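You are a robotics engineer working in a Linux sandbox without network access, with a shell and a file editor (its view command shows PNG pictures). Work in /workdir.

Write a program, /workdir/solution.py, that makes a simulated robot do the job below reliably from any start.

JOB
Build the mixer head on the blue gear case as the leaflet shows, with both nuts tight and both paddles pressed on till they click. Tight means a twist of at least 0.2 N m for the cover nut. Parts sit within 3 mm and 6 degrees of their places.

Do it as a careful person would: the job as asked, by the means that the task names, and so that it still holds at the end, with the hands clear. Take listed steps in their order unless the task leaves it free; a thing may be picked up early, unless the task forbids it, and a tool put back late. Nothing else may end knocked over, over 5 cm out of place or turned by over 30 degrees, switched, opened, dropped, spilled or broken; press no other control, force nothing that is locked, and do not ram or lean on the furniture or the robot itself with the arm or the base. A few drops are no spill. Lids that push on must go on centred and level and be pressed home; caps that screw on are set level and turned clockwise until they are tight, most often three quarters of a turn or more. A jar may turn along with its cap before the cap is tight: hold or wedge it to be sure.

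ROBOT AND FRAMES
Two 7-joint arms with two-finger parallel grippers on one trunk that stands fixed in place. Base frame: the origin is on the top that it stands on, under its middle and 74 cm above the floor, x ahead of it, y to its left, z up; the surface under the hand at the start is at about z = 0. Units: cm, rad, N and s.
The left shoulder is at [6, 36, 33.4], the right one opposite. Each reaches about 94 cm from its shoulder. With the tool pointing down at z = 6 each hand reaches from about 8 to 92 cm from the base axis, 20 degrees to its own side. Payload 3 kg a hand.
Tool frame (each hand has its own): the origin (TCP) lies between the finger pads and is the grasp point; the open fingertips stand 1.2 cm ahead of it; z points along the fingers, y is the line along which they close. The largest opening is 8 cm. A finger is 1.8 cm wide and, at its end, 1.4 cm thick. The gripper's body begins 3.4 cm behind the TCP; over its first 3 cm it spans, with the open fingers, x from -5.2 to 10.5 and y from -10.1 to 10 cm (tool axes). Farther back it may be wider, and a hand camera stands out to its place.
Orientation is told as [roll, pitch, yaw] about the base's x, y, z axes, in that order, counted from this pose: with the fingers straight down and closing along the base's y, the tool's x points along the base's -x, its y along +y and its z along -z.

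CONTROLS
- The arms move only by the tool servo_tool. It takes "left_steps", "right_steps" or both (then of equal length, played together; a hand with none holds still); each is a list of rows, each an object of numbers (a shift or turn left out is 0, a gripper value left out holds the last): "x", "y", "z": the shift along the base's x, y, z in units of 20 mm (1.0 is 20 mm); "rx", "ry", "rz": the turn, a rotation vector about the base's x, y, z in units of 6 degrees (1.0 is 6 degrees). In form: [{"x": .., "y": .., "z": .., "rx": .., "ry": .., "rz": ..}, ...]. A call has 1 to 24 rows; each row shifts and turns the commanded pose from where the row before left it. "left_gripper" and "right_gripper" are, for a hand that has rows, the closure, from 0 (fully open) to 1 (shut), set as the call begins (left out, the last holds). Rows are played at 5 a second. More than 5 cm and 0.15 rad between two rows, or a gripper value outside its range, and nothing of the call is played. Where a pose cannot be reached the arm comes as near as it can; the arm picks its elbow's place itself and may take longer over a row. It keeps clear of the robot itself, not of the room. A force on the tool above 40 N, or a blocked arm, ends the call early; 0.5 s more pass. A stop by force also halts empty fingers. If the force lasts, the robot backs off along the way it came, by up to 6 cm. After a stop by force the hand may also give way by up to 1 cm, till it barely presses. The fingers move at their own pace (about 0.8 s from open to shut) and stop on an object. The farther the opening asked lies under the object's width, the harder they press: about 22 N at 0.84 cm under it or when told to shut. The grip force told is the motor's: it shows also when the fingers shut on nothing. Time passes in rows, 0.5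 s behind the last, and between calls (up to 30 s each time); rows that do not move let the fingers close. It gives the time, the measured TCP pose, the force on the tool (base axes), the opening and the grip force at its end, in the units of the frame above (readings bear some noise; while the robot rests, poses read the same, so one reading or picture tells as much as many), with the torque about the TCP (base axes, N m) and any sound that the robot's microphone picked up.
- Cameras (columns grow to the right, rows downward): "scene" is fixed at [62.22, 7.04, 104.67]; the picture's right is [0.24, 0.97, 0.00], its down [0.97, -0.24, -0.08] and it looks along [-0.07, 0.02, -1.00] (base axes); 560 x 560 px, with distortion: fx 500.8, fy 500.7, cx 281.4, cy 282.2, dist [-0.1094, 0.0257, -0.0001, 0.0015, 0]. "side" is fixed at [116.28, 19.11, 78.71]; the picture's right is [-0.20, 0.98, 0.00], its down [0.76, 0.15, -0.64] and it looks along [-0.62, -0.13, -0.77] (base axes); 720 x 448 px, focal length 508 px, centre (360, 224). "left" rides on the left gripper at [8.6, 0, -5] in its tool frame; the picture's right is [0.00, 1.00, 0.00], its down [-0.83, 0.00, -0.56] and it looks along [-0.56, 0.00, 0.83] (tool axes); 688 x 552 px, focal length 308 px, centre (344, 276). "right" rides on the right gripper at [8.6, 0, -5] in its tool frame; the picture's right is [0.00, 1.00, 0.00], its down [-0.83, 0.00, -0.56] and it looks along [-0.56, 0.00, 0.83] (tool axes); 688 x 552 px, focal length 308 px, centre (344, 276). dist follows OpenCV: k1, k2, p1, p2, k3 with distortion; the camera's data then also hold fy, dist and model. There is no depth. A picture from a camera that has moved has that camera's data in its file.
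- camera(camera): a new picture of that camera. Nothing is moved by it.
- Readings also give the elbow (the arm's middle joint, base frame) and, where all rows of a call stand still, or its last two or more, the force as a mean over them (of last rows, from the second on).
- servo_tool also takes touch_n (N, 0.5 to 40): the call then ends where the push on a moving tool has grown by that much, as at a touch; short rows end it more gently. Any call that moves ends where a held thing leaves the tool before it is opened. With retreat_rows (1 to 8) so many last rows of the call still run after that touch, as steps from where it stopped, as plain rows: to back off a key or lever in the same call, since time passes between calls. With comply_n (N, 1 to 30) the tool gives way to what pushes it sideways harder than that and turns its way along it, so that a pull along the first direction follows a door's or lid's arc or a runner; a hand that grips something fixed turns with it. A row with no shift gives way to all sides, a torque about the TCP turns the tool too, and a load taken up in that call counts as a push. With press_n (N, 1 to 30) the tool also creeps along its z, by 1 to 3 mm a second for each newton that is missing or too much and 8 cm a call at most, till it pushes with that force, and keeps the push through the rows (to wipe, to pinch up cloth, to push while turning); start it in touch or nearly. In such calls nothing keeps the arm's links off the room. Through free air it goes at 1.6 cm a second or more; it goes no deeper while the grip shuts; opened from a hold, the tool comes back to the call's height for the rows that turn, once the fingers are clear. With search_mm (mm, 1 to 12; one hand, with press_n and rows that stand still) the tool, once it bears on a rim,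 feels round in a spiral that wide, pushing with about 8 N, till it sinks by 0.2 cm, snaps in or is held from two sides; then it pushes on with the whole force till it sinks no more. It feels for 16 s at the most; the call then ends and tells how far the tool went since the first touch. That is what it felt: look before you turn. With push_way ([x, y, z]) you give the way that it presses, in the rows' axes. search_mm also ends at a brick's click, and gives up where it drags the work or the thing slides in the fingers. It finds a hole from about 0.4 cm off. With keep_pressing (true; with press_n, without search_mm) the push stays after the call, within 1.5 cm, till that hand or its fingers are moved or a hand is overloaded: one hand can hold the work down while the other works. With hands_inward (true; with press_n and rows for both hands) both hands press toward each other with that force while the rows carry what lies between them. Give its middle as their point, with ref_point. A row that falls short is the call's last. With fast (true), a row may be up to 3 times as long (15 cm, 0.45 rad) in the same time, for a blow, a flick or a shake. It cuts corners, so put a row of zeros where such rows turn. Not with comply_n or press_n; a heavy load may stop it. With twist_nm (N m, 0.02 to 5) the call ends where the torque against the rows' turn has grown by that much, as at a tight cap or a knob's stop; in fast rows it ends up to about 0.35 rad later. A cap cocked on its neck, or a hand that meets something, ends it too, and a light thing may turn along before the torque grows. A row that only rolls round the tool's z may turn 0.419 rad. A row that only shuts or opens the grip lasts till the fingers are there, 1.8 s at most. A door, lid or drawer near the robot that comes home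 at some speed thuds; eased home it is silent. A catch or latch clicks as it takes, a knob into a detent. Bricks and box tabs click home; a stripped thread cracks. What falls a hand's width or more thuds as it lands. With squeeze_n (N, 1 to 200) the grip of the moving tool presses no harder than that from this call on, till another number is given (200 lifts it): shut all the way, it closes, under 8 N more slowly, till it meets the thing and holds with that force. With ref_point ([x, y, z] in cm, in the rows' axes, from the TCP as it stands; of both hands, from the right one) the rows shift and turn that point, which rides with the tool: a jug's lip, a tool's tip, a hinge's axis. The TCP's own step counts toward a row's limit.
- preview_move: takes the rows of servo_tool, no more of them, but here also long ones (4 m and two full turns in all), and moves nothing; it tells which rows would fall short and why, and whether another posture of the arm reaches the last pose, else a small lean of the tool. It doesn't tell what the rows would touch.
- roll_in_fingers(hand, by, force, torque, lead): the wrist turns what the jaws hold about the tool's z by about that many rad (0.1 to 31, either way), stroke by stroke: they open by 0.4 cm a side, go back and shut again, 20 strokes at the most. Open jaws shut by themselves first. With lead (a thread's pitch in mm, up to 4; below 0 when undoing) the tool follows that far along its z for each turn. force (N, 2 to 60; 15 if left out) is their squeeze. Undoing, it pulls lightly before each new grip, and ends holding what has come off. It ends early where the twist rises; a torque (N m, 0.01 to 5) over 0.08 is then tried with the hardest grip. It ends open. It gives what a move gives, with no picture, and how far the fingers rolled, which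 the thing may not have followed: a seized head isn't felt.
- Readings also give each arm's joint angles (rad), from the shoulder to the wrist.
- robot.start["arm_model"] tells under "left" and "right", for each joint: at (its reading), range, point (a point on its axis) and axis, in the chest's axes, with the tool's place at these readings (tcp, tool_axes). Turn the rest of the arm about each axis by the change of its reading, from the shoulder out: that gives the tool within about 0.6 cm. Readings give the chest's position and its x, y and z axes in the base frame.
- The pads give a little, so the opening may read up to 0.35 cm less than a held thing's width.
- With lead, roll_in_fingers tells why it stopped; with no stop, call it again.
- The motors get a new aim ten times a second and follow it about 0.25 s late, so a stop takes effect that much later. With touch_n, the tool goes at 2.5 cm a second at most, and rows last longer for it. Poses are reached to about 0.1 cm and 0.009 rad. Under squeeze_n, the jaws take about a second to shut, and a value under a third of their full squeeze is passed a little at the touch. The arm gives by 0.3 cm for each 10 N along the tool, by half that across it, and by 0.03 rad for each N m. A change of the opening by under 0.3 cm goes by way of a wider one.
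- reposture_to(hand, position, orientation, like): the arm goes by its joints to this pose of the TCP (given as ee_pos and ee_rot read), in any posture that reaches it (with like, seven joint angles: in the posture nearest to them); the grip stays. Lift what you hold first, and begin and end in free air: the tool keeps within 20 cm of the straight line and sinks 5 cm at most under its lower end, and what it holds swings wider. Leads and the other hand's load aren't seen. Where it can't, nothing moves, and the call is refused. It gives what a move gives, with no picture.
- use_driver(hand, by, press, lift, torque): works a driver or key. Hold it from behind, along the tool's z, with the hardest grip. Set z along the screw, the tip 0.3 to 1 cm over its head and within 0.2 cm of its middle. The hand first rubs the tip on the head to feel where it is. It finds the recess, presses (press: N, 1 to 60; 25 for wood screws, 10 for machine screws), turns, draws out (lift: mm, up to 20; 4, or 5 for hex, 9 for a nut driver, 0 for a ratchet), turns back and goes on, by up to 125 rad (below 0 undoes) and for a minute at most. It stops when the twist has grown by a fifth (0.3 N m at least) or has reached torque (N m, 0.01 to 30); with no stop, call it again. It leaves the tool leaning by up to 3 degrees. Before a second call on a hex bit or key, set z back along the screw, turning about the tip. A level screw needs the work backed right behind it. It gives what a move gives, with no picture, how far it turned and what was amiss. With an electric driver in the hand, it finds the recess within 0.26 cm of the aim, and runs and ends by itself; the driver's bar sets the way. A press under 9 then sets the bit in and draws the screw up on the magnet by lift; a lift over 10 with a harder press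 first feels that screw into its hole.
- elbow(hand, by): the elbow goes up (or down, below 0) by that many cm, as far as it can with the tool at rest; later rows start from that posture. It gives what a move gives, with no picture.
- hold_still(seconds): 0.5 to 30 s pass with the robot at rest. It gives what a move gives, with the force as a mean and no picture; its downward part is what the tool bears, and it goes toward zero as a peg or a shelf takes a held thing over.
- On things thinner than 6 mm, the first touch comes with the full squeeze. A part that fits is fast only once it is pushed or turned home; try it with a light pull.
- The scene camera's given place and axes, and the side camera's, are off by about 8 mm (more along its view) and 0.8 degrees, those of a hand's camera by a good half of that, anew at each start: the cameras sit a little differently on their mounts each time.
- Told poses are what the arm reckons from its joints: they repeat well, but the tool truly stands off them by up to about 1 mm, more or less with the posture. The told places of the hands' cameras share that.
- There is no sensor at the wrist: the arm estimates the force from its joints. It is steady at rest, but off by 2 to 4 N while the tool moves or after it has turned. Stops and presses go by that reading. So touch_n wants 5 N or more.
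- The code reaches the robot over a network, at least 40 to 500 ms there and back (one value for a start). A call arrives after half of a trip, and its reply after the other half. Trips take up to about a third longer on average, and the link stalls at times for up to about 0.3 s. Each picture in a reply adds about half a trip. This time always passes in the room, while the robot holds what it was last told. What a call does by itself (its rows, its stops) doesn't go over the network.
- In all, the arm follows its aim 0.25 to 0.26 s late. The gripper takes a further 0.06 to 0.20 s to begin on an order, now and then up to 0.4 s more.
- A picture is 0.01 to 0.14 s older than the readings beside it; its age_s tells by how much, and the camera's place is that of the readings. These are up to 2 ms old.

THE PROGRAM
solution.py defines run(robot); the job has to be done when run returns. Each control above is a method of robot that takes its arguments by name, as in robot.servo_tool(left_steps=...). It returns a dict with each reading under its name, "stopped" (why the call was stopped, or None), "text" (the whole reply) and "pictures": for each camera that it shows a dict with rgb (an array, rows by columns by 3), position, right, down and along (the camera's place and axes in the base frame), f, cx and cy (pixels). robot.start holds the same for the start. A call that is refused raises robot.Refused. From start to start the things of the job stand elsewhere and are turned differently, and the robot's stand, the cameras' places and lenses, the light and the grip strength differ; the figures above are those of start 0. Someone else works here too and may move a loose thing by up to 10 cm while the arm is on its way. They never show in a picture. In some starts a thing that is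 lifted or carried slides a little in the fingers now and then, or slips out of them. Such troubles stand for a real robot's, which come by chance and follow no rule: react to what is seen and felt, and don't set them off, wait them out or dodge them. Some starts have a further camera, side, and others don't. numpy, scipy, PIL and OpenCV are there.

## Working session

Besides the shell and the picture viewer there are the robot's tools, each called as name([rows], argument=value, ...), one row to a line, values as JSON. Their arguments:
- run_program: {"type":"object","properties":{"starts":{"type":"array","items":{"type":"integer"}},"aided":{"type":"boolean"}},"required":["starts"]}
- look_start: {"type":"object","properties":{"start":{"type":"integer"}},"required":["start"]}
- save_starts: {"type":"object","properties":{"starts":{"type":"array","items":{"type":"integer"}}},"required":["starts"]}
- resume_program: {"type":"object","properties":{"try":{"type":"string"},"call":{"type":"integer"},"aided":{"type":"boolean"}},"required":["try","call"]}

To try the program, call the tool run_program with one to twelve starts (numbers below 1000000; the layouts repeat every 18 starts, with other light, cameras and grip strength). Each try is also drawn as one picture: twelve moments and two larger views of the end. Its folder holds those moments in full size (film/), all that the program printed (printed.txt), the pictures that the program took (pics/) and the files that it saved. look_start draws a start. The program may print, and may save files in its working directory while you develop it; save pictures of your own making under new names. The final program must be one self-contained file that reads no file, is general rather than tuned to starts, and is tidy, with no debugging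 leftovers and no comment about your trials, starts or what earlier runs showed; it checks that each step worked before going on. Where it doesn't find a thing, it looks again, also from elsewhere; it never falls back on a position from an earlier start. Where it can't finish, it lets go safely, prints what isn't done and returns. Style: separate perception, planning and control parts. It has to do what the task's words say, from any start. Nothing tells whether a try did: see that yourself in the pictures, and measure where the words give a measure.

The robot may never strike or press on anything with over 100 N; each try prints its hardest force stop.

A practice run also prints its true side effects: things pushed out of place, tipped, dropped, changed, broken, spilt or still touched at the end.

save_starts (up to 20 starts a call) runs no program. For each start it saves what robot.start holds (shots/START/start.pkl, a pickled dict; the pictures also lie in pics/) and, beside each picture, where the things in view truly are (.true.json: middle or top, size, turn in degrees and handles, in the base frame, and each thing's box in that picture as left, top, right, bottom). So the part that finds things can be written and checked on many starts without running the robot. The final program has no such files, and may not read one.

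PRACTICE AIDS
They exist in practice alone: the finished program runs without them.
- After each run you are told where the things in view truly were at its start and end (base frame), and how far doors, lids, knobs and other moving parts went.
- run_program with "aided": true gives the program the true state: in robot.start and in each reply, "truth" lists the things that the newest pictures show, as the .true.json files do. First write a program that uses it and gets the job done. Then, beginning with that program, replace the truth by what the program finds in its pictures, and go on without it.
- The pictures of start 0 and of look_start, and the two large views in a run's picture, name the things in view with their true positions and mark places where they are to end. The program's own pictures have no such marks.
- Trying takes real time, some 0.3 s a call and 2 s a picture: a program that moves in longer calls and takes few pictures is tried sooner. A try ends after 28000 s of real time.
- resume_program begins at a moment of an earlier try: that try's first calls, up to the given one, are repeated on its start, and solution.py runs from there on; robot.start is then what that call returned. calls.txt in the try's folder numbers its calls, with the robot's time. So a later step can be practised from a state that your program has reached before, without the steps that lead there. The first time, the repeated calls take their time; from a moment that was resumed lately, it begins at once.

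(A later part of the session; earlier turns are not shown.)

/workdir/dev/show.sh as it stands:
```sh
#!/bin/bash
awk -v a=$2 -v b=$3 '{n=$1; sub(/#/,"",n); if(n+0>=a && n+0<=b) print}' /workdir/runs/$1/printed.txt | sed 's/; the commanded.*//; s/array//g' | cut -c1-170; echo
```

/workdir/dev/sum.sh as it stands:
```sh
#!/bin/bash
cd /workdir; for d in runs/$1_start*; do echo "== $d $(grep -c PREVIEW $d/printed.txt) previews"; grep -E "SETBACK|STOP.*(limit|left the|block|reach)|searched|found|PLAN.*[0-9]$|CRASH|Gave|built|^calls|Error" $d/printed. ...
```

run_program(starts=[3,4,8,15,6,9,10,14], aided=true)

```text
start 3: the program ran to its end; ended at 1819 s after 919 calls; force stops 0; side effects: none; picture: runs/023_start3/film.png
truly, at the start (base frame, cm): sun gear middle [10.5, 9.5, 1.8], turned 7.0 degrees; bronze bush middle [24.6, -15.6, 0.8], turned 108.0 degrees; planet gear middle [27.1, -3.8, 2.8], turned 71.0 degrees; shaft seal middle [16.0, -16.5, 0.5], turned -163.0 degrees; bronze bush middle [24.4, -24.8, 0.8], turned -163.0 degrees; planet gear middle [32.9, 5.0, 2.8], turned -117.0 degrees; shaft seal middle [49.8, -5.3, 0.5], turned 49.0 degrees; sealing ring middle [31.7, 25.1, 0.4], turned 0.0 degrees; gear cover middle [58.6, -20.9, 1.1], turned -31.0 degrees; cover nut middle [72.2, -26.9, 0.9], turned 130.0 degrees; mixing paddle middle [51.0, -49.7, 3.6], turned 105.0 degrees; cover nut middle [62.5, -43.8, 0.9], turned 126.0 degrees; mixing paddle middle [56.7, -27.7, 1.1], turned -30.0 degrees; leaflet middle [62.9, 2.5, 13.3], turned -46.0 degrees; paddle holder middle [48.7, -40.0, 1.2], turned -35.0 degrees
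truly, at the end (base frame, cm): sun gear middle [37.5, -13.4, 5.1], turned 45.0 degrees; bronze bush middle [35.2, -11.1, 3.8], turned 41.0 degrees; planet gear middle [35.2, -11.1, 6.1], turned 56.0 degrees; shaft seal middle [35.2, -11.1, 6.3], turned -127.0 degrees; bronze bush middle [39.7, -15.6, 3.8], turned 144.0 degrees; planet gear middle [39.7, -15.6, 6.1], turned 124.0 degrees; shaft seal middle [39.8, -15.6, 6.3], turned 128.0 degrees; sealing ring middle [37.5, -13.4, 4.6], turned -179.0 degrees; gear cover middle [37.5, -13.3, 6.1], turned -45.0 degrees; cover nut middle [34.4, -16.5, 6.7], turned -132.0 degrees; mixing paddle middle [35.2, -11.1, 10.8], turned 147.0 degrees; cover nut middle [40.6, -10.3, 6.7], turned 170.0 degrees; mixing paddle middle [39.7, -15.6, 10.8], turned -34.0 degrees
                                                                                                                                                                                                                                                                                                                                                                                                                                                                                                                                                                                                                                                                                                                                                                                                                                                                                                                                                                                                                                                                                                                                                                                                                                                                                                                                                                                                                                                                                                                                                                                                                                       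                                                                                                                                                                                                                                                                                                                                                                                                                                                                                                                                                                                                                                                                                                                                                                                                                                                                                                                                                           .

start 4: the program ran to its end; ended at 1056 s after 570 calls; force stops 0; side effects: none; picture: runs/023_start4/film.png
truly, at the start (base frame, cm): sun gear middle [81.3, 2.7, 1.8], turned 102.0 degrees; bronze bush middle [49.2, 19.0, 0.8], turned 167.0 degrees; planet gear middle [93.4, 18.2, 2.8], turned -179.0 degrees; shaft seal middle [38.4, 20.8, 0.5], turned 99.0 degrees; bronze bush middle [71.1, -5.7, 0.8], turned 126.0 degrees; planet gear middle [68.9, 14.5, 2.8], turned 15.0 degrees; shaft seal middle [28.4, -11.1, 0.5], turned 94.0 degrees; sealing ring middle [84.3, -26.4, 0.4], turned -11.0 degrees; gear cover middle [40.6, -8.2, 1.1], turned -92.0 degrees; cover nut middle [49.8, 5.5, 0.9], turned 27.0 degrees; mixing paddle middle [16.3, 11.1, 3.6], turned -95.0 degrees; cover nut middle [28.1, -0.7, 0.9], turned -177.0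 degrees; mixing paddle middle [21.2, 5.3, 4.8], turned -160.0 degrees; leaflet middle [48.6, -26.8, 13.3], turned 179.0 degrees
truly, at the end (base frame, cm): sun gear middle [59.0, -2.0, 5.1], turned 0.0 degrees; bronze bush middle [62.2, -2.0, 3.8], turned -113.0 degrees; planet gear middle [55.9, -2.0, 6.1], turned 168.0 degrees; shaft seal middle [55.9, -2.0, 6.3], turned 167.0 degrees; bronze bush middle [55.8, -2.0, 3.8], turned 112.0 degrees; planet gear middle [62.2, -2.0, 6.1], turned 78.0 degrees; shaft seal middle [62.2, -2.0, 6.3], turned 150.0 degrees; sealing ring middle [59.1, -2.0, 4.6], turned 34.0 degrees; gear cover middle [59.1, -2.1, 6.1], turned 180.0 degrees; cover nut middle [59.0, -6.4, 6.7], turned 87.0 degrees; mixing paddle middle [55.9, -2.0, 10.8], turned -167.0 degrees; cover nut middle [59.0, 2.4, 6.7], turned 47.0 degrees; mixing paddle middle [62.2, -2.0, 10.8], turned -168.0 degrees
                                                                                                                                                                                                                                                                                                                                                                                                                                                                                                                                                                                                                                                                                                                                                                                                                                                                                                                                                                                                                                                                                                                                                                                                                                                                                                                                                                                                                                                                                                                       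                                                                                                                                                                                                                                                                                                                                                                                                                                                                                                                                                                                                                                                                                                                                                                                                                                                                                                                                                                                                                                                                           .

start 8: the program ran to its end; ended at 1065 s after 549 calls; force stops 0; side effects: none; picture: runs/023_start8/film.png
truly, at the start (base frame, cm): sun gear middle [7.1, -11.4, 1.8], turned -98.0 degrees; bronze bush middle [25.0, 5.8, 0.8], turned -54.0 degrees; planet gear middle [20.3, -5.5, 2.8], turned 137.0 degrees; shaft seal middle [60.0, -5.9, 0.5], turned -147.0 degrees; bronze bush middle [46.0, -10.3, 0.8], turned -10.0 degrees; planet gear middle [29.0, 14.3, 2.8], turned 29.0 degrees; shaft seal middle [81.7, 3.0, 0.5], turned 45.0 degrees; sealing ring middle [15.7, 19.3, 0.4], turned 22.0 degrees; gear cover middle [58.6, 5.8, 1.1], turned 78.0 degrees; cover nut middle [67.3, -20.2, 0.9], turned 90.0 degrees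; mixing paddle middle [76.6, 9.4, 3.6], turned 58.0 degrees; cover nut middle [57.9, -16.7, 0.9], turned 78.0 degrees; mixing paddle middle [65.8, -4.1, 0.9], turned -125.0 degrees; leaflet middle [47.2, 29.1, 13.3], turned 2.0 degrees; paddle holder middle [76.2, -8.0, 1.2], turned -14.0 degrees
truly, at the end (base frame, cm): sun gear middle [41.0, 2.0, 5.1], turned -90.0 degrees; bronze bush middle [37.8, 2.0, 3.8], turned -75.0 degrees; planet gear middle [44.2, 1.9, 6.1], turned -168.0 degrees; shaft seal middle [44.2, 1.9, 6.3], turned 179.0 degrees; bronze bush middle [44.2, 2.0, 3.8], turned 23.0 degrees; planet gear middle [37.8, 1.9, 6.1], turned -56.0 degrees; shaft seal middle [37.8, 1.9, 6.3], turned -78.0 degrees; sealing ring middle [41.0, 1.9, 4.6], turned -34.0 degrees; gear cover middle [41.0, 1.9, 6.1], turned 0.0 degrees; cover nut middle [41.0, -2.4, 6.7], turned -119.0 degrees; mixing paddle middle [44.2, 1.9, 10.8], turned 10.0 degrees; cover nut middle [41.0, 6.4, 6.7], turned 144.0 degrees; mixing paddle middle [37.8, 1.9, 10.8], turned -171.0 degrees
                                                                                                                                                                                                                                                                                                                                                                                                                                                                                                                                                                                                                                                                                                                                                                                                                                                                                                                                                                                                                                                                                                                                                                                                                                                                                                                                                      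                                                                                                                                                                                                                                                                                                                                                                                                                                                                                                                                                                                                                                                                                                                                                                                                                                                                                                                                                                                                                                                                                                                                                                                                                                            .

start 15: the program ran to its end; ended at 1286 s after 728 calls; force stops 0; side effects: none; picture: runs/023_start15/film.png
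truly, at the start (base frame, cm): sun gear middle [11.1, -20.7, 1.8], turned 62.0 degrees; bronze bush middle [9.9, -12.3, 0.8], turned -109.0 degrees; planet gear middle [27.7, 9.5, 2.8], turned 48.0 degrees; shaft seal middle [50.3, -18.7, 0.5], turned 137.0 degrees; bronze bush middle [31.3, -15.1, 0.8], turned -45.0 degrees; planet gear middle [8.2, -4.5, 2.8], turned -67.0 degrees; shaft seal middle [40.8, -18.1, 0.5], turned 60.0 degrees; sealing ring middle [6.7, 21.3, 0.4], turned 19.0 degrees; gear cover middle [60.3, 7.4, 1.1], turned -140.0 degrees; cover nut middle [42.4, 18.2, 0.9], turned 122.0 degrees; mixing paddle middle [63.7, -10.0, 3.6], turned -119.0 degrees; cover nut middle [82.1, -6.4, 0.9], turned 12.0 degrees; mixing paddle middle [73.8, 12.9, 3.6], turned -75.0 degrees; leaflet middle [39.0, 32.3, 13.3], turned 3.0 degrees; paddle holder middle [76.0, 0.0, 1.2], turned 0.0 degrees
truly, at the end (base frame, cm): sun gear middle [41.0, 2.0, 5.1], turned 90.0 degrees; bronze bush middle [44.2, 2.0, 3.8], turned -55.0 degrees; planet gear middle [37.7, 2.0, 6.1], turned 34.0 degrees; shaft seal middle [44.2, 2.0, 6.3], turned -133.0 degrees; bronze bush middle [37.8, 2.0, 3.8], turned -44.0 degrees; planet gear middle [44.1, 2.0, 6.1], turned 169.0 degrees; shaft seal middle [37.7, 2.0, 6.3], turned 4.0 degrees; sealing ring middle [41.0, 1.9, 4.6], turned -28.0 degrees; gear cover middle [40.9, 2.1, 6.1], turned 180.0 degrees; cover nut middle [41.0, -2.4, 6.7], turned -130.0 degrees; mixing paddle middle [44.1, 2.0, 10.8], turned -169.0 degrees; cover nut middle [41.0, 6.4, 6.7], turned 130.0 degrees; mixing paddle middle [37.7, 2.0, 10.8], turned 12.0 degrees
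                                                                                                                                                                                                                                                                                                                                                                                                                                                                                                                                                                                                                                                                                                                                                                                                                                                                                                                                                                                                                                                                                                                                                                                                                                                                                                                                                                                                                                                                                                                                                                                                                                                                                                                                                                                                                                                                                                                                                                                                                                                                                                                                                                                                                                                                                                                                                                                                                                                                                                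                                                                                                  .

start 6: the program ran to its end; ended at 962 s after 555 calls; force stops 0; side effects: none; picture: runs/023_start6/film.png
truly, at the start (base frame, cm): sun gear middle [53.7, -14.8, 1.8], turned 116.0 degrees; bronze bush middle [62.4, 12.0, 0.8], turned 175.0 degrees; planet gear middle [81.6, 18.1, 2.8], turned -125.0 degrees; shaft seal middle [38.1, -16.3, 0.5], turned 9.0 degrees; bronze bush middle [57.2, 14.0, 0.8], turned 69.0 degrees; planet gear middle [72.5, 6.3, 2.8], turned 60.0 degrees; shaft seal middle [62.1, 3.8, 0.5], turned 89.0 degrees; sealing ring middle [83.5, -0.7, 0.4], turned 3.0 degrees; gear cover middle [26.0, -12.8, 1.1], turned 178.0 degrees; cover nut middle [30.3, 19.1, 0.9], turned -67.0 degrees; mixing paddle middle [7.8, -17.4, 3.6], turned 91.0 degrees; cover nut middle [36.8, 4.1, 0.9], turned 33.0 degrees; mixing paddle middle [28.1, 6.0, 3.6], turned 106.0 degrees; leaflet middle [51.0, -32.7, 13.3], turned 179.0 degrees
truly, at the end (base frame, cm): sun gear middle [49.0, -2.0, 5.1], turned 90.0 degrees; bronze bush middle [52.2, -2.0, 3.8], turned -140.0 degrees; planet gear middle [52.3, -2.0, 6.1], turned -169.0 degrees; shaft seal middle [45.8, -2.0, 6.3], turned 87.0 degrees; bronze bush middle [45.8, -2.0, 3.8], turned 68.0 degrees; planet gear middle [45.8, -2.0, 6.1], turned 57.0 degrees; shaft seal middle [52.3, -2.0, 6.3], turned 90.0 degrees; sealing ring middle [49.1, -2.0, 4.6], turned 105.0 degrees; gear cover middle [49.1, -2.1, 6.1], turned 180.0 degrees; cover nut middle [49.0, 2.4, 6.7], turned 109.0 degrees; mixing paddle middle [45.8, -2.1, 10.8], turned 12.0 degrees; cover nut middle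 [49.0, -6.4, 6.7], turned -55.0 degrees; mixing paddle middle [52.3, -2.0, 10.8], turned -168.0 degrees
                                                                                                                                                                                                                                                                                                                                                                                                                                                                                                                                                                                                                                                                                                                                                                                                                                                                                                                                                                                                                                                                                                                                                                                                                                                                                                                                                                                                                                                                                                                                                                                                                                                                                                                                                                                                                                                                                                                                                                                                                                                                                                                                                                                                                                                                                                                                                                                       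                                                                                                                                                                                                           .

start 9: the program ran to its end; ended at 924 s after 520 calls; force stops 0; side effects: none; picture: runs/023_start9/film.png
truly, at the start (base frame, cm): sun gear middle [40.5, 15.8, 1.8], turned 47.0 degrees; bronze bush middle [35.1, -6.4, 0.8], turned 144.0 degrees; planet gear middle [36.0, -0.6, 2.8], turned -93.0 degrees; shaft seal middle [50.6, 13.5, 0.5], turned -145.0 degrees; bronze bush middle [20.7, -11.9, 0.8], turned 86.0 degrees; planet gear middle [35.5, -13.3, 2.8], turned 72.0 degrees; shaft seal middle [57.3, -10.4, 0.5], turned 118.0 degrees; sealing ring middle [16.7, 11.5, 0.4], turned 90.0 degrees; gear cover middle [68.5, 4.3, 1.1], turned -178.0 degrees; cover nut middle [76.7, -14.4, 0.9], turned 102.0 degrees; mixing paddle middle [86.4, 22.1, 3.6], turned 29.0 degrees; cover nut middle [48.4, -11.5, 0.9], turned -105.0 degrees; mixing paddle middle [65.1, -6.7, 3.6], turned -179.0 degrees; leaflet middle [47.7, 32.3, 13.3], turned -2.0 degrees; paddle holder middle [84.3, 13.0, 1.2], turned -35.0 degrees
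truly, at the end (base frame, cm): sun gear middle [51.0, 2.0, 5.1], turned 90.0 degrees; bronze bush middle [54.2, 2.0, 3.8], turned 88.0 degrees; planet gear middle [47.8, 2.1, 6.1], turned -124.0 degrees; shaft seal middle [54.2, 2.0, 6.3], turned -88.0 degrees; bronze bush middle [47.8, 2.0, 3.8], turned 85.0 degrees; planet gear middle [54.2, 2.1, 6.1], turned 35.0 degrees; shaft seal middle [47.8, 2.0, 6.3], turned 50.0 degrees; sealing ring middle [51.0, 2.0, 4.6], turned -1.0 degrees; gear cover middle [50.9, 2.1, 6.1], turned 180.0 degrees; cover nut middle [51.0, 6.4, 6.7], turned 16.0 degrees; mixing paddle middle [54.2, 2.1, 10.8], turned 11.0 degrees; cover nut middle [51.0, -2.4, 6.7], turned 30.0 degrees; mixing paddle middle [47.8, 2.1, 10.8], turned -169.0 degrees
                                                                                                                                                                                                                                                                                                                                                                                                                                                                                                                                                                                                                                                                                                                                                                                                                                                                                                                                                                                                                                                                                                                                                                                                                                                                                                                                                                                                                                                                                                                                                                                                                                                                       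                                                                                                                                                                                                                                                                                                                                                                                                                                                                                                                                                                                                                                                                                                                                                                                                                                                                                                                           .

start 10: the program ran to its end; ended at 1187 s after 584 calls; force stops 0; side effects: none; picture: runs/023_start10/film.png
truly, at the start (base frame, cm): sun gear middle [45.3, -17.2, 1.8], turned 150.0 degrees; bronze bush middle [62.3, -11.7, 0.8], turned -73.0 degrees; planet gear middle [11.6, -11.9, 2.8], turned 176.0 degrees; shaft seal middle [74.8, -4.6, 0.5], turned 29.0 degrees; bronze bush middle [41.4, -8.3, 0.8], turned -148.0 degrees; planet gear middle [28.6, -1.9, 2.8], turned -115.0 degrees; shaft seal middle [73.6, -13.5, 0.5], turned 7.0 degrees; sealing ring middle [20.7, 12.5, 0.4], turned -113.0 degrees; gear cover middle [65.9, 8.2, 1.1], turned -135.0 degrees; cover nut middle [83.7, 15.7, 0.9], turned 28.0 degrees; mixing paddle middle [83.9, -12.4, 3.6], turned 137.0 degrees; cover nut middle [78.6, 12.0, 0.9], turned -41.0 degrees; mixing paddle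 middle [47.8, -10.4, 0.9], turned 169.0 degrees; leaflet middle [56.0, 30.7, 13.3], turned 0.0 degrees
truly, at the end (base frame, cm): sun gear middle [51.0, 2.0, 5.1], turned -180.0 degrees; bronze bush middle [54.2, 2.0, 3.8], turned -37.0 degrees; planet gear middle [47.9, 2.0, 6.1], turned -169.0 degrees; shaft seal middle [54.3, 2.0, 6.3], turned 85.0 degrees; bronze bush middle [47.8, 2.0, 3.8], turned 156.0 degrees; planet gear middle [54.3, 2.0, 6.1], turned -56.0 degrees; shaft seal middle [47.9, 2.0, 6.3], turned 25.0 degrees; sealing ring middle [51.0, 2.1, 4.6], turned -147.0 degrees; gear cover middle [51.1, 2.0, 6.1], turned 180.0 degrees; cover nut middle [51.0, -2.4, 6.7], turned 41.0 degrees; mixing paddle middle [47.9, 2.0, 10.8], turned -170.0 degrees; cover nut middle [51.0, 6.4, 6.7], turned -77.0 degrees; mixing paddle middle [54.3, 2.0, 10.8], turned -169.0 degrees
                                                                                                                                                                                                                                                                                                                                                                                                                                                                                                                                                                                                                                                                                                                                                                                                                                                                                                                                                                                                                                                                                                                                                                                                                                                                                                                                                                                                                                                                                                                                                      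                                                                                                                                                                                                                                                                                                                                                                                                                                                                                                                                                                                                                                                                                                                                                                                                                                                                                                                                                                                                                                            .

start 14: the program ran to its end; ended at 1102 s after 597 calls; force stops 1, the hardest at 40 N; side effects: none; picture: runs/023_start14/film.png
truly, at the start (base frame, cm): sun gear middle [32.4, 19.5, 1.8], turned 82.0 degrees; bronze bush middle [31.3, -8.5, 0.8], turned 29.0 degrees; planet gear middle [23.4, -0.3, 2.8], turned 130.0 degrees; shaft seal middle [50.9, -8.1, 0.5], turned -18.0 degrees; bronze bush middle [3.8, -8.9, 0.8], turned -177.0 degrees; planet gear middle [20.9, -6.1, 2.8], turned 90.0 degrees; shaft seal middle [43.4, -16.8, 0.5], turned 96.0 degrees; sealing ring middle [18.7, 12.6, 0.4], turned 112.0 degrees; gear cover middle [58.7, 8.3, 1.1], turned 34.0 degrees; cover nut middle [49.1, -17.5, 0.9], turned 146.0 degrees; mixing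 paddle middle [68.3, -14.1, 0.9], turned 178.0 degrees; cover nut middle [70.7, 15.6, 0.9], turned 12.0 degrees; mixing paddle middle [83.3, -3.7, 3.6], turned -164.0 degrees; leaflet middle [42.1, 33.3, 13.3], turned 1.0 degrees; paddle holder middle [75.1, -0.8, 1.2], turned 5.0 degrees
truly, at the end (base frame, cm): sun gear middle [41.0, 2.0, 5.1], turned 90.0 degrees; bronze bush middle [44.2, 2.0, 3.8], turned 22.0 degrees; planet gear middle [44.2, 2.0, 6.1], turned 79.0 degrees; shaft seal middle [37.8, 2.0, 6.3], turned 6.0 degrees; bronze bush middle [37.8, 2.0, 3.8], turned -155.0 degrees; planet gear middle [37.8, 2.0, 6.1], turned 123.0 degrees; shaft seal middle [44.2, 2.0, 6.3], turned 40.0 degrees; sealing ring middle [41.0, 2.1, 4.6], turned -42.0 degrees; gear cover middle [41.0, 2.0, 6.1], turned 1.0 degrees; cover nut middle [41.0, 6.4, 6.7], turned -22.0 degrees; mixing paddle middle [44.2, 2.0, 10.8], turned 11.0 degrees; cover nut middle [41.0, -2.4, 6.7], turned 119.0 degrees; mixing paddle middle [37.8, 2.0, 10.8], turned -168.0 degrees; leaflet middle [42.1, 33.3, 13.3], turned 1.0 degrees
                                                                                                                                                                                                                                                                                                                                                                                                                                                                                                                                                                                                                                                                                                                                                                                                                                                                                                                                                                                                                                                                                                                                                                                                                                                                                                             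                                                                                                                                                                                                                                                                                                                                                                                                                                                                                                                                                                                                                                                                                                                                                                                                                                                                                                                                                                                                                                                                                                                                                                                                                                                                                     .
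```

```bash
cd /workdir; dev/sum.sh 023; sed -i "/print(' ' \* 3000/d" dev/hook.py; cat >> dev/hook.py <<'E'
import builtins
PRINTED = open('notes.txt', 'w')
def print(*a, **k):
    builtins.print(*a, file=PRINTED, flush=True)
    if not str(a[0]).lstrip().startswith('#'): builtins.print(*a)
E
sed -i 's/printed.txt/notes.txt/g' dev/sum.sh dev/show.sh; for d in runs/02[123]_start*; do cp $d/printed.txt $d/notes.txt; done; grep -n printed dev/*
```

```text
== runs/023_start10 0 previews
#88 150s found 14 missing []
   #120 STOP stopped in row 1 (left hand): the held thing left the tool
#120 239s SETBACK the left arm didn't get through (stopped in row 1 (left hand): the held thing left the tool
#131 254s searched [41.52 -8.34  1.43] missing [] [41.27 -8.22  0.76] 0.0
#193 377s PLAN planet gear [ 11.57 -11.98   2.75] left yaw 2.95 lean -0.35 cost 2.8 0.0
#346 697s PLAN cover nut [83.69 15.72  0.9 ] left yaw 0.00 lean -0.17 cost 2.8 0.0
   #471 STOP stopped in row 9 (right hand): the held thing left the tool
#471 960s SETBACK the right arm didn't get through (stopped in row 9 (right hand): the held thing left the tool
#483 979s searched [ 68.62 -10.35   6.84] missing [] [ 73.34 -13.15   0.45] 0.0
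#502 1016s PLAN mixing paddle [ 47.82 -10.38   0.89] right yaw 1.38 lean -0.44 cost 5.7 1.75
#542 1101s PLAN mixing paddle [ 83.84 -12.34   3.61] right yaw -0.74 lean -0.35 cost 3.0 0.0
The mixer head is built.
calls 584 clock 1186.8 real 1638 in calls 1355 cpu 153 MB 533
== runs/023_start14 0 previews
#85 122s found 14 missing []
#108 192s PLAN bronze bush [ 4.   -9.03  0.76] right yaw 2.16 lean -0.44 cost 5.3 0.0
   #245 STOP stopped in row 10 (right hand): the force on the tool passed its limit at 40 N 
#245 441s SETBACK the right arm didn't get through (stopped in row 10 (right hand): the force on the tool passed its limit at 40 N 
#495 902s PLAN mixing paddle [ 68.33 -14.06   0.86] right yaw 1.53 lean -0.35 cost 5.7 1.73
   #510 STOP stopped in row 9 (right hand): the held thing left the tool
#510 943s SETBACK the right arm didn't get through (stopped in row 9 (right hand): the held thing left the tool
#522 962s searched [ 68.61 -10.53  23.27] missing [] [ 68.42 -23.32   0.9 ] 1.74
#522 962s PLAN mixing paddle [ 68.42 -23.32   0.9 ] right yaw 1.10 lean -0.44 cost 5.3 1.74
#558 1031s PLAN mixing paddle [83.44 -3.69  3.61] right yaw -2.90 lean 0.35 cost 3.0 0.0
The mixer head is built.
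calls 597 clock 1101.5 real 1619 in calls 1317 cpu 170 MB 477
== runs/023_start15 5 previews
#82 114s found 14 missing []
#105 181s PLAN bronze bush [  9.76 -12.24   0.76] right yaw 2.36 lean -0.26 cost 3.3 0.0
#151 261s PLAN sun gear [ 10.98 -20.6    1.85] right yaw 1.18 lean 0.79 cost 5.7 0.0
   #187 STOP stopped in row 13 (left hand): the held thing left the tool
#187 324s SETBACK the left arm didn't get through (stopped in row 13 (left hand): the held thing left the tool
#199 339s searched [32.98 -4.37  9.28] missing [] [ 22.62 -11.46   1.85] 0.0
#253 434s PLAN planet gear [ 8.07 -4.47  2.75] right yaw 5.50 lean 0.70 cost 4.9 0.0
#291 507s PLAN sealing ring [ 6.48 21.27  0.4 ] left yaw 4.52 lean 0.70 cost 5.2 0.0
#448 792s PLAN cover nut [82.15 -6.5   0.9 ] right yaw 3.14 lean 0.26 cost 2.7 0.0
   #475 STOP stopped in row 7 (right hand): the held thing left the tool
#475 833s SETBACK the right arm didn't get through (stopped in row 7 (right hand): the held thing left the tool
#487 850s searched [56.92  2.14 12.71] missing [] [55.87 -2.4   0.99] 3.14
#487 850s PLAN cover nut [55.87 -2.4   0.99] right yaw 3.14 lean -0.35 cost 33.0 3.14
#505 894s PLAN cover nut [ 32.97 -17.46   1.14] right yaw -4.71 lean -0.35 cost 6.2 1.57
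   #535 STOP stopped in row 1 (left hand): the held thing left the tool
#535 951s SETBACK the left arm didn't get through (stopped in row 1 (left hand): the held thing left the tool
#551 965s searched [ 33.21 -17.06   1.4 ] missing [] [ 33.04 -16.92   0.9 ] 0.0
The mixer head is built.
calls 728 clock 1286.2 real 1992 in calls 1602 cpu 246 MB 501
== runs/023_start3 0 previews
#88 130s found 14 missing []
#120 199s SETBACK the bronze bush has slid in the fingers
   #147 STOP stopped in row 4 (left hand): the held thing left the tool
#147 249s SETBACK the left arm didn't get through (stopped in row 4 (left hand): the held thing left the tool
#166 278s PLAN sun gear [10.44  9.47  1.85] left yaw 4.32 lean -0.35 cost 2.7 0.0
#228 406s SETBACK the planet gear has slid in the fingers
#249 441s searched [29.52  6.6   2.22] missing [] [35.57  7.25  1.38] 1.8
#270 484s PLAN planet gear [35.57  7.25  1.38] right yaw 0.07 lean -0.09 cost 28.4 1.8
#286 528s PLAN planet gear [25.49  6.58  1.38] right yaw -3.14 lean -0.44 cost 6.3 1.8
#335 639s SETBACK the sealing ring has slid in the fingers
#368 699s SETBACK the fingers met something over the gear cover
#379 720s SETBACK the fingers met something over the gear cover
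#387 734s SETBACK the fingers met something over the gear cover
#398 762s SETBACK the fingers met something over the gear cover
#398 762s PLAN gear cover [ 58.63 -20.93   1.12] right yaw 4.52 lean 0.17 cost 9.5 0.0
#432 836s SETBACK the gear cover has slid in the fingers
   #470 STOP stopped in row 8 (right hand): the held thing left the tool
#470 907s SETBACK the right arm didn't get through (stopped in row 8 (right hand): the held thing left the tool
#478 919s searched [ 59.2  -40.69   2.46] missing [] [ 62.3  -43.47   0.9 ] 0.0
   #490 STOP stopped in row 21 (right hand): the held thing left the tool
#490 943s SETBACK the right arm didn't get through (stopped in row 21 (right hand): the held thing left the tool
#502 960s searched [ 48.23 -29.76   5.53] missing [] [ 54.67 -27.06   0.99] 3.12
#502 960s PLAN mixing paddle [ 56.75 -27.76   1.08] left yaw -2.12 lean -0.26 cost 19.2 1.71
#522 1005s searched [ 56.75 -27.76   1.08] missing [] [ 59.77 -27.56   0.89] 1.73
#522 1005s SETBACK the mixing paddle isn't where it was
#617 1200s PLAN cover nut [ 54.67 -27.06   0.99] right yaw 2.75 lean 0.79 cost 36.6 3.12
#634 1253s PLAN cover nut [25.92  2.83  1.14] right yaw -2.62 lean 0.70 cost 8.2 1.57
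   #750 STOP stopped in row 10 (left hand): the held thing left the tool
#750 1494s SETBACK the left arm didn't get through (stopped in row 10 (left hand): the held thing left the tool
#761 1512s searched [ 27.63 -13.32   8.06] missing [] [ 16.68 -14.75   0.45] 0.0
#796 1575s SETBACK the shaft seal has slid in the fingers
#841 1653s PLAN mixing paddle [ 59.77 -27.56   0.89] right yaw 0.62 lean 0.00 cost 31.7 1.73
#857 1695s PLAN mixing paddle [ 53.49 -21.42   0.86] right yaw -4.19 lean -0.44 cost 7.8 1.73
#887 1770s SETBACK the mixing paddle has slid in the fingers
The mixer head is built.
calls 919 clock 1818.5 real 2354 in calls 2002 cpu 291 MB 586
== runs/023_start4 0 previews
#86 125s found 14 missing []
#130 234s PLAN sun gear [81.36  2.75  1.85] left yaw 3.14 lean 0.35 cost 2.8 0.0
#209 385s PLAN planet gear [93.39 18.37  2.75] left yaw 6.09 lean -0.70 cost 8.9 0.0
#243 447s PLAN sealing ring [ 84.42 -26.44   0.4 ] right yaw 0.79 lean 0.17 cost 8.7 0.0
#249 459s SETBACK the right arm finds no way to [ 80. -22.  10.]
#249 459s PLAN sealing ring [ 84.42 -26.44   0.4 ] right yaw 0.98 lean 0.26 cost 15.2 0.0
#252 467s SETBACK the right arm finds no way to [ 79. -23.  10.]
#252 467s PLAN sealing ring [ 84.42 -26.44   0.4 ] right yaw 0.79 lean 0.17 cost 22.9 0.0
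#280 513s SETBACK the sealing ring has slid in the fingers
#531 986s PLAN mixing paddle [16.31 11.15  3.61] right yaw -1.64 lean -0.35 cost 3.3 0.0
The mixer head is built.
calls 570 clock 1056.0 real 1512 in calls 1198 cpu 180 MB 499
== runs/023_start6 0 previews
#93 134s found 14 missing []
#128 214s searched [57.23 14.03  0.76] missing [] [63.15 14.03  0.76] 0.0
#128 214s SETBACK the bronze bush isn't where it was
#362 630s SETBACK the cover nut has slid in the fingers
#514 893s PLAN mixing paddle [  7.69 -17.41   3.61] right yaw 1.29 lean 0.61 cost 8.3 0.0
The mixer head is built.
calls 555 clock 962.4 real 1414 in calls 1144 cpu 146 MB 515
== runs/023_start8 0 previews
#84 124s found 14 missing []
#96 153s SETBACK the bronze bush has slid in the fingers
#150 259s PLAN sun gear [  7.22 -11.41   1.85] left yaw 5.89 lean 0.61 cost 4.7 0.0
#437 824s PLAN shaft seal [81.77  2.88  0.45] left yaw 5.89 lean -0.35 cost 7.4 0.0
#495 934s PLAN mixing paddle [65.98 -4.25  0.92] left yaw -0.63 lean -0.17 cost 29.2 1.74
#511 979s PLAN mixing paddle [61.05  2.    0.86] left yaw -1.57 lean -0.35 cost 6.4 1.73
The mixer head is built.
calls 549 clock 1065.0 real 1416 in calls 1235 cpu 123 MB 494
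== runs/023_start9 0 previews
#88 132s found 14 missing []
#483 864s PLAN mixing paddle [86.47 22.1   3.61] left yaw 0.52 lean -0.26 cost 3.4 0.0
The mixer head is built.
calls 520 clock 923.8 real 1280 in calls 1153 cpu 76 MB 604
```

```bash
cd /workdir && dev/show.sh 023_start14 232 275; dev/show.sh 023_start3 112 168;  dev/show.sh 023_start3 222 252; dev/show.sh 023_start3 360 450; cat dev/pic.py dev/path.py
```

```text
#233 418s seen sealing ring [18.69 12.61  0.  ] moved [ 0.03 -0.02  0.  ] score 0.76
#235 420s seen sealing ring [18.67 12.61  0.  ] moved [-0.02  0.    0.  ] score 0.69
#237 424s grip 0.57 33.8 off (([ 0.04, -0.04, -0.07]), ([0., 0., 0.]))
#238 424s held [-0.01 -6.29  1.39] [ 0.01 -0.02 -0.02] 0.65
#242 431s hold [0.02 0.02 0.01] 0.59 [ 0.02  0.01 -0.02] [-0.  0. -0.] 0.6 px 0.6
#242 431s case [-0.02 -0.06  0.01] lag [ 0.06 -0.   -0.01]
#244 438s lower 0.13 [0.05 0.07] [-0.4 -0.3 -0.5]
   #245 STOP stopped in row 10 (right hand): the force on the tool passed its limit at 40 N (the readings are from after th []
#245 441s SETBACK the right arm didn't get through (stopped in row 10 (right hand): the force on the tool passed its limit at 40 N (the readings are from after the stop)
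#250 450s hold [-0.06 -0.23  0.01] 0.26 [0.15 0.22 0.44] [-0.03 -0.01 -0.  ] 0.67 px 24.0
#253 454s hold [-0.06  0.03  0.01] 0.67 [ 0.01  0.   -0.01] [-0.  0. -0.] 0.68 px 0.6
#257 464s PLAN sealing ring [21.07  2.05  0.4 ] right yaw 5.89 lean 0.00 cost 4.2 seat
#260 467s seen sealing ring [21.18  2.03  0.  ] moved [ 0.11 -0.02  0.  ] score 0.78
#262 470s seen sealing ring [21.21  2.02  0.  ] moved [ 0.03 -0.    0.  ] score 0.72
#264 473s grip 0.57 33.7 off (([0.02, 0.  , 0.03]), ([-0.,  0., -0.]))
#265 473s held [ 0.02 -6.29  1.49] [-0.05 -0.03 -0.01] 0.66
#269 479s hold [0.03 0.02 0.04] 0.61 [ 0.03  0.02 -0.03] [-0.  0. -0.] 0.64 px 1.0
#269 479s case [-0.02 -0.09 -0.  ] lag [-0.04 -0.    0.04]
#271 486s lower 0.01 [-0.02  0.07] [-0.2 -1.3  1.4]
#275 489s inspect sealing ring [-0.04  0.01 -0.  ] [ 0. -0. -0.] proud 0.01 0.75
#275 489s FITTED sealing ring
#275 489s PLAN gear cover [58.74  8.34  1.12] right yaw 0.79 lean 0.00 cost 2.6 seat

#113 188s seen bronze bush [ 24.36 -24.8    0.  ] moved [-0.04 -0.02  0.  ] score 0.71
#115 193s grip 1.29 23.0 off (([ 0.04, -0.07,  0.02]), ([-0.,  0., -0.]))
#116 193s held [-0.04  0.    1.67] [-0.02 -0.04  0.  ] 0.64
#120 199s hold [0.1  0.05 0.  ] 0.65 [-0.18 -0.    0.15] [-0.    0.02 -0.  ] 0.8 px 0.8
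#120 199s SETBACK the bronze bush has slid in the fingers
#124 206s hold [-0.06 -0.01  0.  ] 0.75 [ 0.1   0.   -0.07] [0.   0.02 0.  ] 0.78 px 0.4
#128 214s PLAN bronze bush [ 37.49 -33.42   0.76] left yaw 0.39 lean 0.00 cost 3.4 seat
#132 224s seen bronze bush [ 37.51 -33.38   0.  ] moved [0.02 0.04 0.  ] score 0.73
#134 226s seen bronze bush [ 37.58 -33.33   0.  ] moved [0.06 0.05 0.  ] score 0.69
#136 231s grip 1.33 23.2 off (([-0.05,  0.03, -0.06]), ([-0., -0., -0.]))
#137 231s held [-0.03  0.    1.59] [-0.02  0.01 -0.  ] 0.75
#141 238s hold [ 0.03 -0.04  0.  ] 0.77 [-0.04  0.    0.06] [-0.    0.03 -0.  ] 0.83 px 0.7
#141 238s case [-0.01 -0.    0.04] lag [-0.05  0.02 -0.02]
#143 245s lower -0.01 [ 0.   -0.07] [-0.3 -2.2  5.2]
   #147 STOP stopped in row 4 (left hand): the held thing left the tool
#147 249s SETBACK the left arm didn't get through (stopped in row 4 (left hand): the held thing left the tool
#147 249s PLAN bronze bush [ 39.74 -15.75   3.74] left yaw 2.36 lean 0.00 cost 7.9 seat
#151 257s seen bronze bush [ 39.8  -15.63   2.99] moved [0.06 0.12 0.  ] score 0.81
#153 259s seen bronze bush [ 39.76 -15.63   2.99] moved [-0.04  0.01  0.  ] score 0.74
#155 263s grip 1.33 22.6 off (([ 0.01,  0.03, -0.03]), ([ 0., -0., -0.]))
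#156 263s held [0.02 0.   1.62] [-0.03  0.02  0.  ] 0.7
#160 267s hold [-0.01  0.01  0.  ] 0.83 [0.   0.   0.01] [0.   0.01 0.  ] 0.84 px 0.2
#160 267s case [-0.01  0.03 -0.02] lag [ 0.02  0.06 -0.05]
#162 274s lower -0.01 [ 0.01 -0.01] [-2.  -1.4  1.7]
#166 278s inspect bronze bush [ 0.02  0.01 -0.05] [-0.  0.  0.] proud -0.05 0.74
#166 278s FITTED bronze bush
#166 278s PLAN sun gear [10.44  9.47  1.85] left yaw 4.32 lean -0.35 cost 2.7 0.0

#223 399s grip 1.56 23.2 off (([ 0.09, -0.05,  0.07]), ([0., 0., 0.]))
#224 399s held [-0.01  0.    3.47] [ 0.01 -0.    0.  ] 0.58
#228 406s hold [-0.06  0.11  0.  ] 0.2 [ 0.07 -0.21  1.59] [-0.   -0.32 -0.03] 0.23 px 49.8
#228 406s SETBACK the planet gear has slid in the fingers
#232 413s hold [ 0.02 -0.21 -0.  ] 0.23 [-1.53  0.07  0.95] [ 0.02 -0.32 -0.02] 0.28 px 13.5
#235 417s hold [-0.12  0.15 -0.  ] 0.24 [-0.18 -0.18 -0.17] [ 0.02  0.16 -0.03] 0.29 px 13.1
#249 441s searched [29.52  6.6   2.22] missing [] [35.57  7.25  1.38] 1.8
#249 441s PLAN planet gear [27.12 -3.78  2.75] right yaw 5.69 lean 0.00 cost 0.5 seat

#361 688s inspect sealing ring [0.02 0.02 0.01] [ 0.  0. -0.] proud 0.04 0.73
#361 688s FITTED sealing ring
#361 688s PLAN gear cover [ 58.64 -20.88   1.12] right yaw 0.00 lean 0.00 cost 3.8 seat
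#364 693s seen gear cover [ 58.61 -20.94   0.  ] moved [-0.03 -0.06  0.  ] score 0.73
#366 695s seen gear cover [ 58.65 -20.91   0.  ] moved [0.04 0.02 0.  ] score 0.7
#368 699s SETBACK the fingers met something over the gear cover
#368 699s PLAN gear cover [ 58.65 -20.91   1.12] left yaw 0.00 lean 0.00 cost 4.9 seat
#375 713s seen gear cover [ 58.6  -20.91   0.  ] moved [-0.05  0.    0.  ] score 0.76
#377 716s seen gear cover [ 58.56 -20.93   0.  ] moved [-0.03 -0.02  0.  ] score 0.73
#379 720s SETBACK the fingers met something over the gear cover
#379 720s PLAN gear cover [ 58.56 -20.93   1.12] left yaw 3.14 lean 0.00 cost 7.1 seat
#383 728s seen gear cover [ 58.61 -20.91   0.  ] moved [0.05 0.03 0.  ] score 0.78
#385 730s seen gear cover [ 58.62 -20.92   0.  ] moved [ 0.01 -0.02  0.  ] score 0.74
#387 734s SETBACK the fingers met something over the gear cover
#387 734s PLAN gear cover [ 58.62 -20.92   1.12] right yaw 3.14 lean 0.00 cost 7.5 seat
#394 755s seen gear cover [ 58.66 -20.93   0.  ] moved [ 0.03 -0.01  0.  ] score 0.77
#396 758s seen gear cover [ 58.63 -20.93   0.  ] moved [-0.03  0.    0.  ] score 0.72
#398 762s SETBACK the fingers met something over the gear cover
#398 762s PLAN gear cover [ 58.63 -20.93   1.12] right yaw 4.52 lean 0.17 cost 9.5 0.0
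#402 784s seen gear cover [ 58.64 -20.94   0.  ] moved [ 0.01 -0.01  0.  ] score 0.79
#404 786s seen gear cover [ 58.62 -20.95   0.  ] moved [-0.02 -0.01  0.  ] score 0.69
#406 791s grip 2.77 23.2 off (([-0.04,  0.01, -0.13]), ([ 0., -0., -0.]))
#407 791s held [-0.3   0.    2.19] [0.02 0.03 0.  ] 0.68
#412 801s hold [-0.01  0.04  0.  ] 0.32 [-0.07 -0.03  0.2 ] [-0.    0.    0.01] 0.74 px 4.4
#415 804s hold [-0.04  0.04 -0.  ] 0.73 [ 0.  0. -0.] [ 0.  0. -0.] 0.73 px 0.1
#419 813s PLAN gear cover [25.49  2.58  1.12] right yaw 3.53 lean 0.00 cost 2.2 seat
#423 823s seen gear cover [25.48  2.62  0.  ] moved [-0.01  0.04  0.  ] score 0.75
#425 825s seen gear cover [25.46  2.6   0.  ] moved [-0.03 -0.02  0.  ] score 0.69
#427 829s grip 2.77 22.9 off (([ 0.03, -0.01,  0.1 ]), ([0., 0., 0.]))
#428 829s held [-0.02  0.    2.3 ] [-0.01 -0.02  0.  ] 0.66
#432 836s hold [-0.1   0.07 -0.  ] 0.56 [ 0.08 -0.02 -0.06] [0. 0. 0.] 0.72 px 1.3
#432 836s SETBACK the gear cover has slid in the fingers
#436 844s hold [ 0.02 -0.04 -0.  ] 0.71 [-0.  0.  0.] [ 0.  0. -0.] 0.71 px 0.1
#440 854s PLAN gear cover [25.49  2.58  1.12] right yaw 0.00 lean 0.00 cost 2.2 seat
#443 860s seen gear cover [25.53  2.64  0.  ] moved [0.04 0.06 0.  ] score 0.73
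#445 863s seen gear cover [25.56  2.65  0.  ] moved [0.02 0.01 0.  ] score 0.73
#447 867s grip 2.77 23.3 off (([ 0.02,  0.02, -0.02]), ([0., 0., 0.]))
#448 867s held [0.02 0.   2.18] [ 0.01  0.01 -0.  ] 0.71

exec(open('/workdir/dev/lib.py').read())
# pic.py RUN call... : the pictures of these calls
L=loadlog(sys.argv[1]); ims=[]
for a in sys.argv[2:]:
    if '_' in a: L=loadlog(a); continue
    i=int(a)-1
    while not L['log'][i]['pictures']: i+=1
    v=viewof(L,L['log'][i]); im=v.rgb[::-1,::-1,::-1].copy(); cv2.putText(im,str(i+1),(5,20),0,.7,(0,0,255),2); ims.append(im)
n=len(ims); o=tiles(ims,1 if n==1 else 2 if n<5 else 3)
cv2.imwrite('/tmp/o.png',cv2.resize(o,None,fx=.7,fy=.7,interpolation=cv2.INTER_AREA) if n>2 else o)
exec(open('/workdir/dev/lib.py').read())
for a in sys.argv[1:]:
    if '_' in a: L=loadlog(a); print('==',a); continue
    i=int(a)-1; e=L['log'][i]; h='left' if 'left_steps' in e['args'] else 'right'
    p=np.array(L['log'][i-1]['readings'][h+'_ee_pos']); st=np.array([[s[k] for k in ('x','y','z','rx','ry','rz')] for s in e['args'][h+'_steps']])
    ld=e['state']['loads'][h]
    print('#'+a,e['where'][-5:],'load',ld and (ld[0],ld[1][:3,3]),'from',p); print(' '.join('(%.1f %.1f %.1f|%.0f)'%(*q,r) for q,r in zip(p+2*np.cumsum(st[:,:3],0),6*np.cumsum(st[:,5]))))
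    r=e['readings']; print('  end',r[h+'_ee_pos'],r[h+'_contact_force'],r[h+'_gripper_width'],(r['stopped'] or '')[:60])
```

```bash
cd /workdir && python3 dev/pic.py 023_start3 224 228 232 235 366 377; python3 dev/path.py 023_start3 368 379 387 398 144 145 146 147 023_start14 244 245
```

```text
== 023_start3
#368 ['run', 'fill', 'take', 'follow', 'play'] load None from [ 58.64 -20.87   2.64]
(58.6 -20.9 3.5|0) (58.6 -20.9 4.4|0)
  end [58.66, -20.92, 4.4] [0.6, 0.0, -0.6] 3.98 
#379 ['run', 'fill', 'take', 'follow', 'play'] load None from [ 58.65 -21.     2.63]
(58.7 -21.0 3.7|-0) (58.7 -21.0 4.8|-0)
  end [58.6, -20.85, 4.38] [-2.0, 0.5, -1.5] 4.06 
#387 ['run', 'fill', 'take', 'follow', 'play'] load None from [ 58.67 -20.94   2.63]
(58.7 -20.9 3.7|0) (58.7 -20.9 4.8|0)
  end [58.54, -20.86, 4.52] [-0.9, -1.2, 0.1] 4.06 
#398 ['run', 'fill', 'take', 'follow', 'play'] load None from [ 58.57 -21.05   2.65]
(58.6 -21.1 3.5|0) (58.6 -21.1 4.4|0)
  end [58.58, -20.93, 4.39] [-1.7, 1.3, -1.2] 3.98 
#144 ['run', 'fill', 'fit', 'release', 'play'] load ('bronze bush', array([-0.02, -0.03,  1.59])) from [ 39.75 -15.72   4.58]
(39.8 -15.7 4.7|0)
  end [39.74, -15.7, 4.58] [0.8, -3.5, 3.3] 1.33 
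#145 ['fill', 'fit', 'release', 'set_fingers', 'play'] load ('bronze bush', array([-0.02, -0.03,  1.59])) from [ 39.74 -15.7    4.58]
(39.7 -15.7 4.6|0)
  end [39.7, -15.69, 4.52] [-0.5, -1.6, 0.9] 2.11 
#146 ['fill', 'fit', 'release', 'set_fingers', 'play'] load ('bronze bush', array([-0.02, -0.03,  1.59])) from [ 39.7  -15.69   4.52]
(39.7 -15.7 4.5|0) (39.7 -15.7 4.5|0)
  end [39.71, -15.7, 4.55] [-0.7, -1.8, 0.7] 2.11 
#147 ['fill', 'fit', 'release', 'follow', 'play'] load None from [ 39.71 -15.7    4.55]
(39.7 -15.7 4.8|0) (39.7 -15.7 5.4|0) (39.7 -15.7 6.3|0) (39.7 -15.7 6.9|0) (39.7 -15.7 7.2|0)
  end [39.68, -15.73, 5.61] [-1.1, -1.1, 0.2] 2.18 stopped in row 4 (left hand): the held thing left the tool; 
== 023_start14
#244 ['fit', 'work_in', 'lower', 'feel', 'play'] load ('sealing ring', array([ 0.03, -6.28,  1.38])) from [37.57 -3.21  6.72]
(37.6 -3.2 6.6|0) (37.6 -3.2 6.5|0) (37.6 -3.2 6.3|0) (37.6 -3.2 6.2|0) (37.6 -3.2 6.1|0) (37.6 -3.2 6.0|0)
  end [37.61, -3.17, 6.26] [-0.4, -0.3, -0.5] 0.57 stopped in row 6 (right hand): the force on the tool changed
#245 ['fill', 'fit', 'work_in', 'wriggle', 'play'] load ('sealing ring', array([ 0.03, -6.28,  1.38])) from [37.61 -3.17  6.26]
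(37.6 -3.2 6.0|0) (37.6 -3.2 6.0|0) (37.9 -3.3 6.0|3) (37.8 -3.2 6.0|2) (37.4 -3.0 6.0|-2) (37.3 -3.0 6.0|-3) (37.6 -3.2 6.0|0) (37.9 -3.4 6.0|3) (37.8 -3.3 6.0|2) (37.6 -3.1 6.0|-2) (37.4 -2.9 6.0|-3) (37.6 -3.1 6.0|0) (37.8 -3.3 6.0|3) (37.7 -3.3 6.0|2) (37.4 -3.1 6.0|-2) (37.4 -3.1 6.0|-3) (37.7 -3.2 6.0|0) (38.0 -3.3 6.0|3) (37.6 -3.2 6.0|0)
  end [37.66, -3.31, 6.26] [-0.9, -1.1, 0.7] 0.57 stopped in row 10 (right hand): the force on the tool passed
```

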